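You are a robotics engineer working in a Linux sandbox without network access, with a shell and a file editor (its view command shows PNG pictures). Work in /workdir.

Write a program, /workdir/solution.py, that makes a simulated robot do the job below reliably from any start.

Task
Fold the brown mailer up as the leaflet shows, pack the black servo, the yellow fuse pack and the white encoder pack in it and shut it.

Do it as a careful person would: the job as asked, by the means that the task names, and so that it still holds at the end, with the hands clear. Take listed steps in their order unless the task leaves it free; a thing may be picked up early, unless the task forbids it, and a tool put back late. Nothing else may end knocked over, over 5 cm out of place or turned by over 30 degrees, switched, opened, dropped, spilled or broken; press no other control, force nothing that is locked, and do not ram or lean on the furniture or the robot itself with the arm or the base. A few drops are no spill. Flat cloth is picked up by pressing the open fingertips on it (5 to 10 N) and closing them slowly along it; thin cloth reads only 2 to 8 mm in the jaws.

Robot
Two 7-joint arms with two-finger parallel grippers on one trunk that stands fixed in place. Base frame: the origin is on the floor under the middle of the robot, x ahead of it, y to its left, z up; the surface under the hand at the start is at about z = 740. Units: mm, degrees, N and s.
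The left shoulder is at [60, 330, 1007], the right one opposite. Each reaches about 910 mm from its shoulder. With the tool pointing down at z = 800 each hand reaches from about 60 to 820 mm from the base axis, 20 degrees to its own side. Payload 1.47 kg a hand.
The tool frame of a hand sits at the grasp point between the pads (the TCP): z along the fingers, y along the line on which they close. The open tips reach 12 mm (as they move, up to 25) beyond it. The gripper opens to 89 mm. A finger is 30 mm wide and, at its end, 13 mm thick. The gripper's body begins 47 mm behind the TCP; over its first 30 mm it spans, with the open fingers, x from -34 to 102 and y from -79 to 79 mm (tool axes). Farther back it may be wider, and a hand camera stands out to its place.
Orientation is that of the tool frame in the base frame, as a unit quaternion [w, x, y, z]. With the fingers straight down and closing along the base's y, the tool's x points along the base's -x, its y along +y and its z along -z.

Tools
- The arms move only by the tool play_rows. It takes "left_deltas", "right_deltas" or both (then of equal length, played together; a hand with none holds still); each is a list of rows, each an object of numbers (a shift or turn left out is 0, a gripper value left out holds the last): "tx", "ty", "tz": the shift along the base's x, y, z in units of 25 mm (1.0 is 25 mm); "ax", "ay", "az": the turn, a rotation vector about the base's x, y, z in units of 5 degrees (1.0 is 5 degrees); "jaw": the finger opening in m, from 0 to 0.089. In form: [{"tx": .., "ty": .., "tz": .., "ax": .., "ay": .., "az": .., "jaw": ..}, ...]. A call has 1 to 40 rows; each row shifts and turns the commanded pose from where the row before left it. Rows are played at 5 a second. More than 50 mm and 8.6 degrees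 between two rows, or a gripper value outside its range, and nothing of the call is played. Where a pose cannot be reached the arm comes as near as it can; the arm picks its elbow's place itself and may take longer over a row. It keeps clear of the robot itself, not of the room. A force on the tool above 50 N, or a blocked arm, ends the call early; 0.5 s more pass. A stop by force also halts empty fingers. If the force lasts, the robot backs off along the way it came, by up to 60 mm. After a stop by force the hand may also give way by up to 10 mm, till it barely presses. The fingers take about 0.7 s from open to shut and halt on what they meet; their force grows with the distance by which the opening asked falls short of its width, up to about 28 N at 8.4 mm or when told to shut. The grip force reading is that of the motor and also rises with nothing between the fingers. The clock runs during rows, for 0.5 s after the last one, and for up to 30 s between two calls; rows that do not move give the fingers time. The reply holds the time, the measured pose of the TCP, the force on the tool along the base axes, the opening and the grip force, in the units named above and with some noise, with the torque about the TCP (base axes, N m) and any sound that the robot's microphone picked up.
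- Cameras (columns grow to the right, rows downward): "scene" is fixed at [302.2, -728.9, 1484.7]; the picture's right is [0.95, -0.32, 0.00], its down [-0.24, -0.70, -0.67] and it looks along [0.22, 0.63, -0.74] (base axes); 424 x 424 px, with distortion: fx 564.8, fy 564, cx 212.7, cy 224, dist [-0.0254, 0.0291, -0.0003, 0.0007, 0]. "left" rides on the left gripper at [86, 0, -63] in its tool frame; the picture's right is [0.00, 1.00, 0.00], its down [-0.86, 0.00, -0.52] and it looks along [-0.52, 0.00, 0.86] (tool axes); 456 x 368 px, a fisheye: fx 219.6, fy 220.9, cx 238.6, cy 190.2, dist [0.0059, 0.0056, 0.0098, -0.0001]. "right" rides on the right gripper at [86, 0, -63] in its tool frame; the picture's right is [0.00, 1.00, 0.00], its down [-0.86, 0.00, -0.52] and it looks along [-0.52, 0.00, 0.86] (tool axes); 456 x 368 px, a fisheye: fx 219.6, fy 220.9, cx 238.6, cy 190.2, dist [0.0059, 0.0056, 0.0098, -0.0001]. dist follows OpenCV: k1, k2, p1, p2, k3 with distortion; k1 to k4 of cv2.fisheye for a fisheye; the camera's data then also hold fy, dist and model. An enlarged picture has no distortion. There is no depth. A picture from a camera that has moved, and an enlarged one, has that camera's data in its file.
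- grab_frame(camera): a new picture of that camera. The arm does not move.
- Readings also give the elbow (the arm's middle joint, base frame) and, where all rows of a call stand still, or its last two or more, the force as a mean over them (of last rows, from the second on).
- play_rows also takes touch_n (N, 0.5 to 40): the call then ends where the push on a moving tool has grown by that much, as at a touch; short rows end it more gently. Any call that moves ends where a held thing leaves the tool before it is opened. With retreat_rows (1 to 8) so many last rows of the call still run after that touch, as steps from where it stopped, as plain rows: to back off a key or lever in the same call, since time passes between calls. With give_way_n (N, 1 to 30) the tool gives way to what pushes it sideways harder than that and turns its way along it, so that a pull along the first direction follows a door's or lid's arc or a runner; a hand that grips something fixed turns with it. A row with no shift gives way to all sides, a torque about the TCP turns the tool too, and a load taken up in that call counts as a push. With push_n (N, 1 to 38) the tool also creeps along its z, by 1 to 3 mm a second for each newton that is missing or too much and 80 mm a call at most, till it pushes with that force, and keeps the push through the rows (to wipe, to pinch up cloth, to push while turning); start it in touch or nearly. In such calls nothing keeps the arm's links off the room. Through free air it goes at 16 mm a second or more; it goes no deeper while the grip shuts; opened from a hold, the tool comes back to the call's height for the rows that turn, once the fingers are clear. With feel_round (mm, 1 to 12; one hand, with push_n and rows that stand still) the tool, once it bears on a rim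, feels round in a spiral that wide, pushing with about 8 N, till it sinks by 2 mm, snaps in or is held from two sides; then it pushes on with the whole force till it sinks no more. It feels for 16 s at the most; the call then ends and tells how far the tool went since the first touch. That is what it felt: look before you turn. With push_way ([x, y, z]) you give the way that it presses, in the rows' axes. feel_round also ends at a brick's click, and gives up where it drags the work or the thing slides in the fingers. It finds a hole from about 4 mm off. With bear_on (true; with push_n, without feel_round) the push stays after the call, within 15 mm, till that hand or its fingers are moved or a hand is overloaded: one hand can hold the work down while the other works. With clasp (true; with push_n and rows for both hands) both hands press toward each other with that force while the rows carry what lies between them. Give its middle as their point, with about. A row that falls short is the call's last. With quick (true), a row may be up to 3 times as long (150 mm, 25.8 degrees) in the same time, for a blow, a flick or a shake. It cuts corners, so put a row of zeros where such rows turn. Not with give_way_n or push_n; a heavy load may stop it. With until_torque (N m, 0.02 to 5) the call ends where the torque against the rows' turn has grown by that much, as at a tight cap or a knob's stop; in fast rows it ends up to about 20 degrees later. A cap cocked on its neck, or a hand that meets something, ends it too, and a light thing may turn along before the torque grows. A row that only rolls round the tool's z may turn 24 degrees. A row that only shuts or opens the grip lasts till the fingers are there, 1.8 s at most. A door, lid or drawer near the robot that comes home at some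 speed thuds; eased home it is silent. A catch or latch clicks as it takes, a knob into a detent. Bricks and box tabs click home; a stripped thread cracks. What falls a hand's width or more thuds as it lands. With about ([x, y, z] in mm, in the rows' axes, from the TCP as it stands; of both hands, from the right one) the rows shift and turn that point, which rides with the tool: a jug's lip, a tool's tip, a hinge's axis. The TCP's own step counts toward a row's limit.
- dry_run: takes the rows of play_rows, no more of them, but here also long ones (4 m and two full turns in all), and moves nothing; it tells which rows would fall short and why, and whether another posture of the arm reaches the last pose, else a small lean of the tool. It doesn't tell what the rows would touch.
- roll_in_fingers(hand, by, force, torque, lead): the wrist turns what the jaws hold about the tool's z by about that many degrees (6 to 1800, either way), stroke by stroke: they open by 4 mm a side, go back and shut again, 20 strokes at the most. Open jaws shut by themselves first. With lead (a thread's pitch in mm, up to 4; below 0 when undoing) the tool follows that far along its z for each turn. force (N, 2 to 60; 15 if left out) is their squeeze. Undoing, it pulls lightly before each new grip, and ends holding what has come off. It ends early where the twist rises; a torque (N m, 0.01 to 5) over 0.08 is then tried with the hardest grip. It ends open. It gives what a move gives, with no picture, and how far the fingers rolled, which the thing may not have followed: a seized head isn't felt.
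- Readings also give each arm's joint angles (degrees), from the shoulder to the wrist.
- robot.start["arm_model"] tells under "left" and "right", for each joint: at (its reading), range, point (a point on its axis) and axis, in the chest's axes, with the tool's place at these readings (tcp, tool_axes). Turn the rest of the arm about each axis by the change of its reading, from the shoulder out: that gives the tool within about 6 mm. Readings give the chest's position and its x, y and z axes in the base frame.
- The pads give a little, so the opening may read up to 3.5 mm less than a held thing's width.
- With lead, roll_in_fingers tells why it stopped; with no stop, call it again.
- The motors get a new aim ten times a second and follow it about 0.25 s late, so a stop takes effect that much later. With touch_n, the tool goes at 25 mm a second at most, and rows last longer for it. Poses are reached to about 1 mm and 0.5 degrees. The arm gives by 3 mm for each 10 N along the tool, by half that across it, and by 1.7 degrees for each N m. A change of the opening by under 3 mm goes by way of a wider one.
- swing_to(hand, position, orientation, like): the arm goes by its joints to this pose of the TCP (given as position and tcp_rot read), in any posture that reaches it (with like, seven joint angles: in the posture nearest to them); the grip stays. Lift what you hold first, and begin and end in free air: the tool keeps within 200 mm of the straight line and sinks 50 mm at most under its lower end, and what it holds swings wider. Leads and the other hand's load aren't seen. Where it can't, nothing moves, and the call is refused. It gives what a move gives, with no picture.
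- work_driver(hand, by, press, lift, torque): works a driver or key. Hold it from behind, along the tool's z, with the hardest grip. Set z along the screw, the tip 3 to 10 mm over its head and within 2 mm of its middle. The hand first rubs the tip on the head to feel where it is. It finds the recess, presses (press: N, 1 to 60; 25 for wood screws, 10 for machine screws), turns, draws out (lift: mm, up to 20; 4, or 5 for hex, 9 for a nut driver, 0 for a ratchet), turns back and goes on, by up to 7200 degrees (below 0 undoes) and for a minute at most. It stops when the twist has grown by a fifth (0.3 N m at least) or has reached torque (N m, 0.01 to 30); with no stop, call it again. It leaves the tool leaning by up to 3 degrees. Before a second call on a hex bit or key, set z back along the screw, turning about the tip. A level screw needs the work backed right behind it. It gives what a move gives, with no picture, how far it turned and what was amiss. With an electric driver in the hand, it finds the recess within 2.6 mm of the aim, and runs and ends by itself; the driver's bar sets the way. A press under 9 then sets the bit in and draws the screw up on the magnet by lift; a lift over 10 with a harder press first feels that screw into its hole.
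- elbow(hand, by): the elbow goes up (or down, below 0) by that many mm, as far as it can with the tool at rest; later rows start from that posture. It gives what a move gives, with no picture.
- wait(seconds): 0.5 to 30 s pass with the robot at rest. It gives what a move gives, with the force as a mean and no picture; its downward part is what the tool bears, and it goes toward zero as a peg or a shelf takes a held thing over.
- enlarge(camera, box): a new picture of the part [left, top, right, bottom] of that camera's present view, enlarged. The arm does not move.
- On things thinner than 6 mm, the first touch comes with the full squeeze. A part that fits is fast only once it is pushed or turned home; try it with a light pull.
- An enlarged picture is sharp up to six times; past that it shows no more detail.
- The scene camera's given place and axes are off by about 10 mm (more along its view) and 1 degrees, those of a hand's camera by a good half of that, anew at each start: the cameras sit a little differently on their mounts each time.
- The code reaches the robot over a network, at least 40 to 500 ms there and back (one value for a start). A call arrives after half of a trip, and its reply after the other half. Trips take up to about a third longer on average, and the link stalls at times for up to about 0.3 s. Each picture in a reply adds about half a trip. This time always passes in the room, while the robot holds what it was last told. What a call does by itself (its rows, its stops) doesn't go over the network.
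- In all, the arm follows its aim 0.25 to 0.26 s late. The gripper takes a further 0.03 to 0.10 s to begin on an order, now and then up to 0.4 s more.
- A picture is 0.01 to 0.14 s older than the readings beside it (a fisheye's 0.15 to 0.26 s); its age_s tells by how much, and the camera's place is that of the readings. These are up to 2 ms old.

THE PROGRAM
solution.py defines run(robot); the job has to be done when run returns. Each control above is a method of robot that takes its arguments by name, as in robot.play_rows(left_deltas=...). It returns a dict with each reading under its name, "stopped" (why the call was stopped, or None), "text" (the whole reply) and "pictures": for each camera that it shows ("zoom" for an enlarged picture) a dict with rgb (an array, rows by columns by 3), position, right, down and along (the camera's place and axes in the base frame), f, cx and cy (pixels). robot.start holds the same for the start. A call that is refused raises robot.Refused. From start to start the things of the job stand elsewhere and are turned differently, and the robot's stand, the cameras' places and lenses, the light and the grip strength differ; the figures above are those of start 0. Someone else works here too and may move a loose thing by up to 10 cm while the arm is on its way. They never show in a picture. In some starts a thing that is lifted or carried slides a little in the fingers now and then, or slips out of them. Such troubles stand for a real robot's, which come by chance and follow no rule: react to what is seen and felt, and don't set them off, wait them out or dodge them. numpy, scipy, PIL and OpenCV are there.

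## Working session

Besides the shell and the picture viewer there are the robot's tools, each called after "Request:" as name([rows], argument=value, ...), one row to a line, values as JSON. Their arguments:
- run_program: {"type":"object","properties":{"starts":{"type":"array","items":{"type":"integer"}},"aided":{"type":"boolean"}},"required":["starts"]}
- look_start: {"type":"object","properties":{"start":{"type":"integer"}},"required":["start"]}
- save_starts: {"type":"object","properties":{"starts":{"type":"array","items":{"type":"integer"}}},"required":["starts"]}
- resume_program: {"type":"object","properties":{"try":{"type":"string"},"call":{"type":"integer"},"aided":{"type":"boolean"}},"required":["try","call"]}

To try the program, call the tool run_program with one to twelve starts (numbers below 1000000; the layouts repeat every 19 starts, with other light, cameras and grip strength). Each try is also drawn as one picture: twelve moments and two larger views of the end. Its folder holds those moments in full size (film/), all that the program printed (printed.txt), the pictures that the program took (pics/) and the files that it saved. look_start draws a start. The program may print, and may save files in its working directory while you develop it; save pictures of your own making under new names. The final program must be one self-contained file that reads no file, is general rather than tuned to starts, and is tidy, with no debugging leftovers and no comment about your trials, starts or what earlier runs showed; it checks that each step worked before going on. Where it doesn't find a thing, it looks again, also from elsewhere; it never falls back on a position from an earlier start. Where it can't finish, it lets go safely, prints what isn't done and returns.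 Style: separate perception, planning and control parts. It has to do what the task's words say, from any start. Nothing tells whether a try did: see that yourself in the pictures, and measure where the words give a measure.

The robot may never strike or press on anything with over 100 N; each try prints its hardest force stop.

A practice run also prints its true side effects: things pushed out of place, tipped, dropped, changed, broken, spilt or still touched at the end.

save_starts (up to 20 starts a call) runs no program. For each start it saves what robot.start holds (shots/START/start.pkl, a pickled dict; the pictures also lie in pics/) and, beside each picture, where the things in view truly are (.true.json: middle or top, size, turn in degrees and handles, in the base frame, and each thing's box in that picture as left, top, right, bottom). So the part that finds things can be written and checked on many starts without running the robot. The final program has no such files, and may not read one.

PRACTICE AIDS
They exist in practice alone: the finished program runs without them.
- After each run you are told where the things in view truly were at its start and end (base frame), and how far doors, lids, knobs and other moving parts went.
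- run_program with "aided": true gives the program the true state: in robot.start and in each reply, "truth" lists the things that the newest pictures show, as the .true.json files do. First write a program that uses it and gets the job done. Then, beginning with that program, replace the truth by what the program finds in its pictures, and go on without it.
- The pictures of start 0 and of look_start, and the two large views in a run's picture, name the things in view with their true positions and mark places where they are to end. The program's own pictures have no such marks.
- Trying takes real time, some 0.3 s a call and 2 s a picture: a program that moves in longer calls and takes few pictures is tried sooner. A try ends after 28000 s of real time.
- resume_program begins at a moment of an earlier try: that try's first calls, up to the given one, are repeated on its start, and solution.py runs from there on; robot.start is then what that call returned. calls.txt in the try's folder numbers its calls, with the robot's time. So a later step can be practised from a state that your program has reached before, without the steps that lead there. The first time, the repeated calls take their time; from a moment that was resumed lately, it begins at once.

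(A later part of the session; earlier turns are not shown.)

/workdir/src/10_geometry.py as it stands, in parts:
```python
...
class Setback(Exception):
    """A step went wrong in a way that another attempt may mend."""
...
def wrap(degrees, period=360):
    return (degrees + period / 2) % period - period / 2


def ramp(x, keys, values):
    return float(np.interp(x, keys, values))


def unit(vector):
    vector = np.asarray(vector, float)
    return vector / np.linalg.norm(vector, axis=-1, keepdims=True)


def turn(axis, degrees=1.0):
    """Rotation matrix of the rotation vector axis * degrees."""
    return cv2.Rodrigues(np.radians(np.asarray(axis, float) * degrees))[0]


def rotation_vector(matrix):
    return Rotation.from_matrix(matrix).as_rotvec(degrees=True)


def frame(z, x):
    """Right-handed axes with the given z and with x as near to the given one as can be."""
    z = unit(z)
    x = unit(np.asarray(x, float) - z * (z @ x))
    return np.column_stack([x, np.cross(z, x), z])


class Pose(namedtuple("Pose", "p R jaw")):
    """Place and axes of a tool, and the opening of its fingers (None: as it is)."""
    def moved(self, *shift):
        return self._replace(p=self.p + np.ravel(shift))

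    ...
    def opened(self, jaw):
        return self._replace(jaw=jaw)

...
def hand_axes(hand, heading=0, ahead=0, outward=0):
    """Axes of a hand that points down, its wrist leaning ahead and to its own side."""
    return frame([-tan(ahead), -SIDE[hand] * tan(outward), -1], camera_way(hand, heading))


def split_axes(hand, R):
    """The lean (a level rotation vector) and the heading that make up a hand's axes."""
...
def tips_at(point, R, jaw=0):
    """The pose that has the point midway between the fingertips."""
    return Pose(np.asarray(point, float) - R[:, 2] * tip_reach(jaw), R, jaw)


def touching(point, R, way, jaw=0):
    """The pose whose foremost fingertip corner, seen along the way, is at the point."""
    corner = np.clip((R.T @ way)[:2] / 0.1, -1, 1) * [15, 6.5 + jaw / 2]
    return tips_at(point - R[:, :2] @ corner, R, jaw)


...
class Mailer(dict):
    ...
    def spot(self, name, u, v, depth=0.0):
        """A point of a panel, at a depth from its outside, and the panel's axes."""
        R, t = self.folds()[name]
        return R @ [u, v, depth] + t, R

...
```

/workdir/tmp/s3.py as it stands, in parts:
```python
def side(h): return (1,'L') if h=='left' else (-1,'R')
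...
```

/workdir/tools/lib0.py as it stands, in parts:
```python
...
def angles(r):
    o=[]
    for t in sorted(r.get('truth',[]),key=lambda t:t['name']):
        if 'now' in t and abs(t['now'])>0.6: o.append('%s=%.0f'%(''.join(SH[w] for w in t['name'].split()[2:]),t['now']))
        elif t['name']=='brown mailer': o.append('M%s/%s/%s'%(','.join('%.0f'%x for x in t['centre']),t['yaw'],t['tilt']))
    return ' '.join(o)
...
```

```bash
cd /workdir && grep -h -i -o "held thing.\{0,120\}" runs/*/printed.txt | sort | uniq -c | sort -rn | head -8; grep -h -o "in row.\{0,140\}\|row [0-9].\{0,140\}" runs/*/printed.txt | cut -c1-170 | sed 's/[0-9.]\+/N/g' | sort | uniq -c | sort -rn | head -30; grep -h "drag" runs/0[0-2]*/printed.txt | cut -c1-150 | tail -12
```

```text
      5 held thing left) left stopped in row 3 (left
      4 held thing left) right stopped in row 3 (righ
      4 held thing left the tool; the commanded pose is now the measured one']
      1 held thing left) left stopped in row 5 (left
      1 held thing left) left stopped in row 4 (left
      1 held thing left) left stopped in row 12 (rig
      1 held thing left) left stopped in row 1 (left
      1 held thing left the tool; the comm M480,-24,741/-91.0/0 bw=26 fw=137 Lfe=-6 Low=1 Rfe=-6
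     10 row N (row N: the arm is stretched; short by N mm and N degrees)', "right joints allow a turn about the tool's z of: [N, -N]"]
      8 in row N (left
      6 in row N (left hand): the force on the tool changed   MN,-N,N/-N/N
      5 row N (row N: joint N, N at its end (N is at the shoulder); short by N mm and N degrees)']
      5 in row N (right hand): the force on the tool changed by as much as was asked; the commanded pose now lies on the row's line, as far along as the t
      5 in row N (right hand): the force on the tool changed  MN,-N,N/-N/N
      4 in row N (righ
      3 in row N (right hand): the force on the tool passed its limit at N N (the readings are from after the stop); the commanded pose is now the measu
      3 in row N (left hand): the held thing left the tool; the commanded pose is now the measured one']
      2 row N, N, N, N, N, N, N, N, N, N, N, N, N, N, N, N, N, N, N, N, N, N, N, N, N, N, N, N, N, N (row N: the arm would
      2 in row N (right hand): the force on the tool changed by as much as was asked; the commanded pose now lies on the row's line, as far along as the 
      2 in row N (right hand): the force on the tool changed MN,-N,N/-N/N bw=N fw=N
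      2 in row N (left hand): the force on the tool passed its limit at N N (the readings are from after the stop); the commanded pose is now the measure
      2 in row N (left hand): the arm was blocked (arm near the other arm); the commanded pose is now the measured one']
      2 in row N (left hand): the arm was blocked (arm near the other MN,-N,N/-N/N bw=N fw=N
      1 row N, N, N, N, N, N, N, N, N, N, N (row N: the arm would meet the other arm; short by N mm and N degrees; no clear posture reach
      1 row N, N (row N: the arm is stretched; short by N mm and N degrees; no clear posture reaches the last pose from here)', 'pictures': {}}
      1 row N, N (row N: the arm is stretched; short by N mm and N degrees; no clear posture reaches the last pose from here)', 'left hand would fa
      1 row N (row N: the arm would meet the other arm; short by N mm and N degrees; no clear posture reaches the last pose from here; it does with
      1 in row N (right hand): the held thing left the tool; the commanded pose is now the measured one']
      1 in row N (right hand): the held thing left the tool; the comm MN,-N,N/-N/N bw=N fw=N Lfe=-N Low=N Rfe=-N
      1 in row N (right hand): the force on the tool passed its limit at N N (the readings are from after the stop); the commanded pose is now the measur
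      1 in row N (right hand): the force on the tool passed its limit MN,-N,N/-N/N bw=N fw=N Lfe=-N lid=-N Rfe=-N
      1 in row N (right hand): the force on the tool passed its limit MN,-N,N/-N/N bw=N fw=N Lfe=-N Rfe=-N
      1 in row N (right hand): the force on the tool passed its limit MN,-N,N/-N/N bw=N fw=N
      1 in row N (right hand): the force on the tool changed by as mu MN,-N,N/-N/N bw=N fw=N lid=N Rbe=N Rfe=N Riw=N Row=N Rwt=N
      1 in row N (rig
      1 in row N (left hand): the force on the tool changed by as much as was asked; the commanded pose now lies on the row's line, as far along as the to
      1 in row N (left hand): the force on the tool changed by as much MN,-N,N/-N/N bw=N fw=N Lbe=N Lfe=N Liw=N Low=N Lwt=N lid=N
      1 in row N (left hand): the force on the tool changed MN,-N,N/-N/N bw=N fw=N Lfe=-N Rfe=-N
drag l [485.2 -55.6 757.5] F [ 2.9  0.2 12.1] w 71.1   M468,-56,741/-90.0/0
drag l [489.7 -54.7 767. ] F [3.6 0.1 8.5] w 0.0   M495,-58,741/-90.0/0
drag l [451.7 -25.7 765.2] F [ 2.9 -0.8  7.8] w 50.4   M480,-43,741/-91.0/0
drag l [472.2 -23.  764. ] [ 4.2 -1.  16.1] w49  M478,-33,741/-91.0/0
drag l [470.5 -23.3 765. ] [ 4.4 -2.5 14.4] w51  M471,-29,741/-91.0/0
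drag l [469.3 -24.3 765. ] [ 2.1 -2.4 13.2] w51  M470,-28,741/-91.0/0
```

```bash
cd /workdir && cat > src/30_planning.py <<'E'


# =============================================================================================
# Planning: hand poses, in the mailer's frame unless said otherwise
# =============================================================================================

def sweep(pose_at, *angles):
    """Poses along a fold, through the given angles in turn."""
    return [pose_at(a) for first, last in zip(angles, angles[1:])
            for a in np.linspace(first, last, int(abs(last - first) / 8) + 2)[1:]]


def watch_pose(hand):
    return Pose(np.array([-70, 130 * SIDE[hand], 190.0]), hand_axes(hand, ahead=-10), 0)


def aside_pose(hand, heading=0):
    return Pose(np.array([-30, 280 * SIDE[hand], 200.0]), hand_axes(hand, heading), None)


# ---- Pressing the blank onto the table

def drag_pose(hand):
    return tips_at([0, 0, CARD], hand_axes(hand, 90), 50)


def back_wall_press(hand):
    return touching([98, 15 * SIDE[hand], CARD], hand_axes(hand, 180, 5, 15), -Z)


def base_press(hand):
    return touching([46, 15 * SIDE[hand], CARD], hand_axes(hand, 180, 12), -Z, 50)


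def flap_press(hand):
    return touching([0, 200 * SIDE[hand], CARD], hand_axes(hand, 270, 0, 20), -Z, 70)


# ---- Front and back wall

def under_edge(hand, edge, outward, jaw):
    """A finger on whose side the front edge rests; it stays steep while low, beside the stand."""
    R = hand_axes(hand, 0, ramp(edge[2], [0, 40], [-20, -32]), outward)
    return touching(edge + R[:, 2] * ramp(edge[2], [0, 40], [19, 14]), R, X, jaw)


def lift_pose(hand, angle):
    """Lifts the front edge so that the blank bends at the back wall's crease."""
    edge = np.array([56 - 175 * cos(angle), 25 * SIDE[hand], 175 * sin(angle)])
    return under_edge(hand, edge, 10, 40)


def front_wall_pose(hand, box, angle):
    box, v = box.but({"front wall": angle}), 25 * SIDE[hand]
    if angle < 58:
        return under_edge(hand, box.spot("front wall", -119, v)[0], 20, 0)
    point, axes = box.spot("front wall", -107, v)
    return touching(point, hand_axes(hand, 0, ramp(angle, [60, 120], [-30, -23]), 20), axes[:, 2])


def back_wall_pose(hand, box, angle):
    """Hooks under the tuck flap from the side, then pushes it on over the base."""
    box, s, R = box.but({"back wall": angle}), SIDE[hand], hand_axes(hand, 270, 0, 45)
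    if angle >= 90:
        point, axes = box.spot("tuck flap", 251, 50 * s)
        return touching(point, R, axes[:, 2])
    point, axes = box.spot("tuck flap", 251, 72 * s)
    way = unit(np.cross(axes[:, 0], R[:, 2]))
    return touching(point + R[:, 2] * 30, R, way * np.sign(way @ axes[:, 2]))


# ---- Pinches that hold the box

def front_pinch(hand, box):
    point, axes = box.spot("front wall", -83, 45 * SIDE[hand], CARD / 2)
    return tips_at(point, axes @ frame([1, -SIDE[hand] * tan(22), 0], Y * SIDE[hand]))


def corner_pinch(hand, box, panel, u, v):
    """Takes a panel that stands up slantwise, over its upper corner."""
    s = SIDE[hand]
    point, axes = box.spot(panel, u, v * s, CARD / 2)
    return tips_at(point, axes @ frame([-1, -s, 0], [1, -s, 0]))


def lid_pinch(hand, box):
    return corner_pinch(hand, box, "lid", 215, 41)


def tuck_pinch(hand, box):
    return corner_pinch(hand, box, "tuck flap", 259, 38)


def side_pinch(hand, box):
    return tips_at([-18, 84.7 * SIDE[hand], 40], hand_axes(hand, 0, -30))


# ---- Ears and wings

def ear_pose(hand, box, end, angle):
    name = f"{hand} {end} ear"
    if end == "back":
        keys, u = [0, 45, 90, 165], 80
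        tilts = [90, 75, 50, 35], [-22, -32, -27, -20], [35, 35, 25, 15]
    else:
        keys, u = [0, 90, 165], -80
        tilts = [90, 50, 35], [-12, -8, 0], [15, 15, 15]
    point, axes = box.but({name: angle}).spot(name, u, 125 * SIDE[hand])
    return touching(point, hand_axes(hand, *(ramp(angle, keys, t) for t in tilts)), axes[:, 2])


def wing_pose(hand, box, angle):
    name, s, swing = f"{hand} lid wing", SIDE[hand], ramp(angle, [0, 90, 165], [-5, 25, 48])
    R = frame([cos(35) * sin(swing), -s * cos(35) * cos(swing), -sin(35)], Z)
    point, axes = box.but({name: angle}).spot(name, 182, 117 * s)
    return touching(point, R, axes[:, 2])


# ---- Side walls

def flap_pose(hand, box, angle):
    """Raises a side flap as a whole, a finger under its end."""
    s, keys, name = SIDE[hand], [15, 60, 90], f"{hand} inner wall"
    R = hand_axes(hand, *(ramp(angle, keys, t) for t in ([70, 40, 12], [0, -8, -14], [30, 28, 3])))
    box, u = box.but({f"{hand} outer wall": angle}), ramp(angle, keys, [-25, -20, -12])
    if angle >= 60:
        point, axes = box.spot(name, u, 200 * s)
        return touching(point, R, axes[:, 2])
    way = unit(np.cross(X, R[:, 2]))
    return touching(box.spot(name, u, 222.5 * s)[0] + R[:, 2] * 22, R, way * np.sign(way[2]))


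def roll_pose(hand, box, angle):
    """The inner finger of the open hand pushes the inner wall over."""
    name = f"{hand} inner wall"
    box = box.but({f"{hand} outer wall": 91, f"{hand} wall top": angle / 2, name: angle / 2})
    point = box.spot(name, 0, 200 * SIDE[hand])[0] + [0, 36.5 * SIDE[hand], 2]
    return tips_at(point, hand_axes(hand, ramp(angle, [0, 60], [12, 0]), -14), 60)


STRADDLES = ((37.3, 100, 60.2, -14), (44.4, 90, 42.2, -14), (50.1, 90, 24.8, -10),
             (57.9, 90, 15.6, -10), (70.8, 90, 16.1, -10), (79.7, 90, 15.6, -10))


def straddle_poses(hand):
    """The hand comes down astride the side and closes, so that the inner wall swings home."""
    return [tips_at([0, SIDE[hand] * (inside + outside) / 2, height], hand_axes(hand, 0, ahead),
                    outside - inside) for inside, outside, height, ahead in STRADDLES]


def wall_top_press(hand):
    return touching([-5, 83 * SIDE[hand], 68], hand_axes(hand, 0, -10), -Z)


# ---- The lid

TUCK_IN = 110


def astride(hand, front, back):
    """The open hand whose fingertips' inner edges are at two points of the plane v = 0."""
    span = back - front
    R = frame(np.cross(span, -Y), -SIDE[hand] * Y)
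    return tips_at((front + back) / 2, R, np.linalg.norm(span))


def lid_points(box, lid, tuck):
    """Where the fingers bear on the tuck flap and on the lid."""
    box = box.but({"lid": lid, "tuck flap": tuck})
    return box.spot("tuck flap", 267, 0)[0], box.spot("lid", 191, 0)[0]


def tuck_push(hand, box, lid, tuck):
    front = lid_points(box, lid, tuck)[0] + X * ramp(lid + tuck, [88, 96], [6.5, 0])
    return astride(hand, front, front + X * ramp(tuck, [92, TUCK_IN], [62, 48]))


def shutting_poses(hand, box):
    """Bends the tuck flap in, then lowers lid and flap between the fingers into the box."""
    rest = box["tuck flap"]
    keys, lids, tucks = [0, 16, 60, 90], [1, 1, 10, 36], [rest - 16, rest, 90, TUCK_IN]
    bend = [tuck_push(hand, box, ramp(k, keys, lids), ramp(k, keys, tucks))
            for k in np.linspace(0, 90, 16)]
    last = 159 - box["back wall"]
    lower = [astride(hand, *lid_points(box, lid, TUCK_IN)) for lid in np.linspace(36, last, 8)]
    front, back = lid_points(box, last, TUCK_IN)
    free = np.array([-68, 0, 80.0])
    lower += [astride(hand, front + (free - front) * k, back) for k in (0.25, 0.5, 0.75, 1)]
    for level in (169, 174, 178):
        back = lid_points(box, level - box["back wall"], TUCK_IN)[1]
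        lower.append(astride(hand, np.array([-68, 0, back[2]]), back))
    return bend, lower


# ---- Packing

Slot = namedtuple("Slot", "u v lengthwise lean")
SLOTS = {"black servo": Slot(3, -38, False, 8), "yellow fuse pack": Slot(27, 28, True, 15),
         "white encoder pack": Slot(-20, 28, True, 0)}
Grasp = namedtuple("Grasp", "pose width lean height")


def grasps(hand, thing, lengthwise, leans):
    """Grasps from above, in the base frame; the wrist leans toward the camera's side."""
    width = thing.size[0 if lengthwise else 1]
    for lean in leans:
        height = max(4.0, thing.size[2] - 25) + 15 * abs(sin(lean))
        for half_turn in (0, 180):
            yaw = wrap(thing.yaw + 90 * lengthwise, 180) + half_turn
            R = turn(Z, yaw) @ hand_axes(hand, 0, -lean)
            yield Grasp(tips_at(thing.foot + Z * height, R, width), width, lean, height)


def slot_pose(hand, slot, grasp):
    """Sets a thing down on its inner edge, so that the finger's link clears the side wall."""
    tilt = 11 * np.sign(slot.v)
    point = [slot.u, slot.v, CARD + grasp.height + grasp.width / 2 * abs(sin(tilt))]
    return tips_at(point, turn(X, tilt) @ hand_axes(hand, 0, -grasp.lean), grasp.width)
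E
cat > src/40_control.py <<'E'


# =============================================================================================
# Control
# =============================================================================================

class Arms:
    """Plays paths of base-frame poses and keeps track of what has been commanded."""

    ROWS = 40
    LEAST_HEADING = -35

    def __init__(self, robot):
        self.robot, self.reply = robot, robot.start
        self.aim = {hand: self.pose(hand) for hand in HANDS}
        self.heading = {hand: split_axes(hand, self.aim[hand].R)[1] for hand in HANDS}
        self.clicks = 0

    def pose(self, hand):
        w, x, y, z = self.reply[f"{hand}_tcp_rot"]
        return Pose(np.array(self.reply[f"{hand}_position"], float),
                    Rotation.from_quat([x, y, z, w]).as_matrix(), self.width(hand))

    def width(self, hand):
        return float(self.reply[f"{hand}_gripper_width"])

    def force(self, hand):
        return np.array(self.reply.get(f"{hand}_mean force", self.reply[f"{hand}_contact_force"]))

    def wait(self, seconds):
        self.note(self.robot.wait(seconds=seconds))

    def note(self, reply):
        self.reply = reply
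        self.clicks += sum(line.count("click") for line in reply["text"].splitlines()
                           if line.startswith("heard"))

    def set_aim(self, hand, pose):
        self.aim[hand] = pose
        self.heading[hand] += wrap(split_axes(hand, pose.R)[1] - self.heading[hand])

    @staticmethod
    def spaced(start, poses, step, degrees):
        """The poses, with as many between them as the rows' lengths call for."""
        spaced = []
        for goal in poses:
            shift, spin = goal.p - start.p, rotation_vector(goal.R @ start.R.T)
            count = int(max(np.linalg.norm(shift) / step, np.linalg.norm(spin) / degrees)) + 1
            spaced += [Pose(start.p + shift * k, turn(spin, k) @ start.R, goal.jaw)
                       for k in np.arange(1, count + 1) / count]
            start = goal
        return spaced

    @staticmethod
    def rows(start, poses):
        rows = []
        for before, after in zip([start] + poses, poses):
            values = [*(after.p - before.p) / 25, *rotation_vector(after.R @ before.R.T) / 5]
            row = {key: round(float(value), 5) for key, value
                   in zip(("tx", "ty", "tz", "ax", "ay", "az"), values) if abs(value) > 1e-5}
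            if after.jaw is not None and (after is not before):
                row["jaw"] = float(np.clip(after.jaw, 0, 89)) / 1000
            rows.append(row)
        return rows

    def play(self, paths, carrying=False, **options):
        """Plays one pose a row for each given hand. Tells whether a touch ended it."""
        count = max(map(len, paths.values()))
        paths = {hand: path + path[-1:] * (count - len(path)) for hand, path in paths.items()}
        done = 0
        while done < count:
            part = {hand: path[done:done + self.ROWS] for hand, path in paths.items()}
            rows = {f"{hand}_deltas": self.rows(self.aim[hand], part[hand]) for hand in part}
            self.note(self.robot.play_rows(**rows, **options))
            stopped = self.reply["stopped"]
            played = int(stopped.split("row ")[1].split()[0]) if stopped else self.ROWS
            for hand in part:
                for pose in part[hand][:played]:
                    self.set_aim(hand, pose)
                if stopped:
                    self.set_aim(hand, self.pose(hand))
            if not stopped:
                done += played
            elif "as much as was asked" in stopped:
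                return True
            elif "held thing left" in stopped and not carrying:
                paths = {hand: self.spaced(self.aim[hand], path[done + played - 1:], 40, 8.4)
                         + path[-1:] for hand, path in paths.items()}
                done, count = 0, max(map(len, paths.values()))
            else:
                raise Setback(stopped)
        for hand in paths:
            if np.linalg.norm(self.pose(hand).p - self.aim[hand].p) > 16:
                self.set_aim(hand, self.pose(hand))
                raise Setback(f"the {hand} hand fell short")
        return False

    def follow(self, hand, poses, step=40, still=0, **options):
        path = self.spaced(self.aim[hand], poses, step, 8.3)
        return self.play({hand: path + path[-1:] * still}, **options)

    def shift(self, hand, *shift, **options):
        return self.follow(hand, [self.aim[hand].moved(*shift).opened(None)], **options)

    def grip(self, hand, jaw, still=1):
        self.follow(hand, [self.aim[hand].opened(jaw)], still=still)

    def route(self, hand, goals, winding=0):
        """A path through free air on which the wrist turns only within its range."""
        start, heading, path = self.aim[hand], self.heading[hand], []
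        for goal in goals:
            lean = split_axes(hand, start.R)[0]
            new_lean, new = split_axes(hand, goal.R)
            new = (new - self.LEAST_HEADING - winding) % 360 + self.LEAST_HEADING + winding
            count = int(max(np.linalg.norm(goal.p - start.p) / 42,
                            np.hypot(new - heading, np.linalg.norm(new_lean - lean)) / 8)) + 1
            path += [Pose(start.p + (goal.p - start.p) * k,
                          turn(lean + (new_lean - lean) * k)
                          @ hand_axes(hand, heading + (new - heading) * k), goal.jaw)
                     for k in np.arange(1, count + 1) / count]
            start, heading = goal, new
        return self.spaced(self.aim[hand], path, 48, 8.5)

    def travel(self, goals, winding=0, **options):
        """Takes each given hand through its goals in free air and lets it come to rest."""
        paths = {hand: self.route(hand, goals[hand], winding) for hand in goals}
        self.play({hand: path + path[-1:] for hand, path in paths.items()}, **options)
        for hand in goals:
            self.set_aim(hand, self.pose(hand))

    def reaches(self, hand, goals, winding=0):
        path = self.route(hand, goals, winding)
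        path = path[::-(len(path) // self.ROWS + 2)][::-1]
        reply = self.robot.dry_run(**{f"{hand}_deltas": self.rows(self.aim[hand], path)})
        return "fall short" not in reply["text"]

    def touch_down(self, hand, pose, newtons=3):
        """Lowers the hand until it meets something at about the given pose."""
        self.follow(hand, [pose.moved(0, 0, 7)])
        if not self.follow(hand, [pose.moved(0, 0, -8)], step=3, touch_n=newtons):
            raise Setback(f"the {hand} hand met nothing to press on")

    def bear_down(self, hand, newtons):
        """Keeps a push downward, with no pull to the side."""
        give = np.zeros(2)
        for still in (6, 3, 3, 3):
            rows = [{"tx": float(give[0]) / 75, "ty": float(give[1]) / 75}] * 3 + [{}] * still
            self.note(self.robot.play_rows(**{f"{hand}_deltas": rows}, push_n=newtons,
                                           push_way=[0, 0, -1], bear_on=True))
            give = self.force(hand)[:2] / 2
            if np.linalg.norm(give) < 0.75:
                break
        self.set_aim(hand, self.pose(hand))
E
```

```text
(no output)
```

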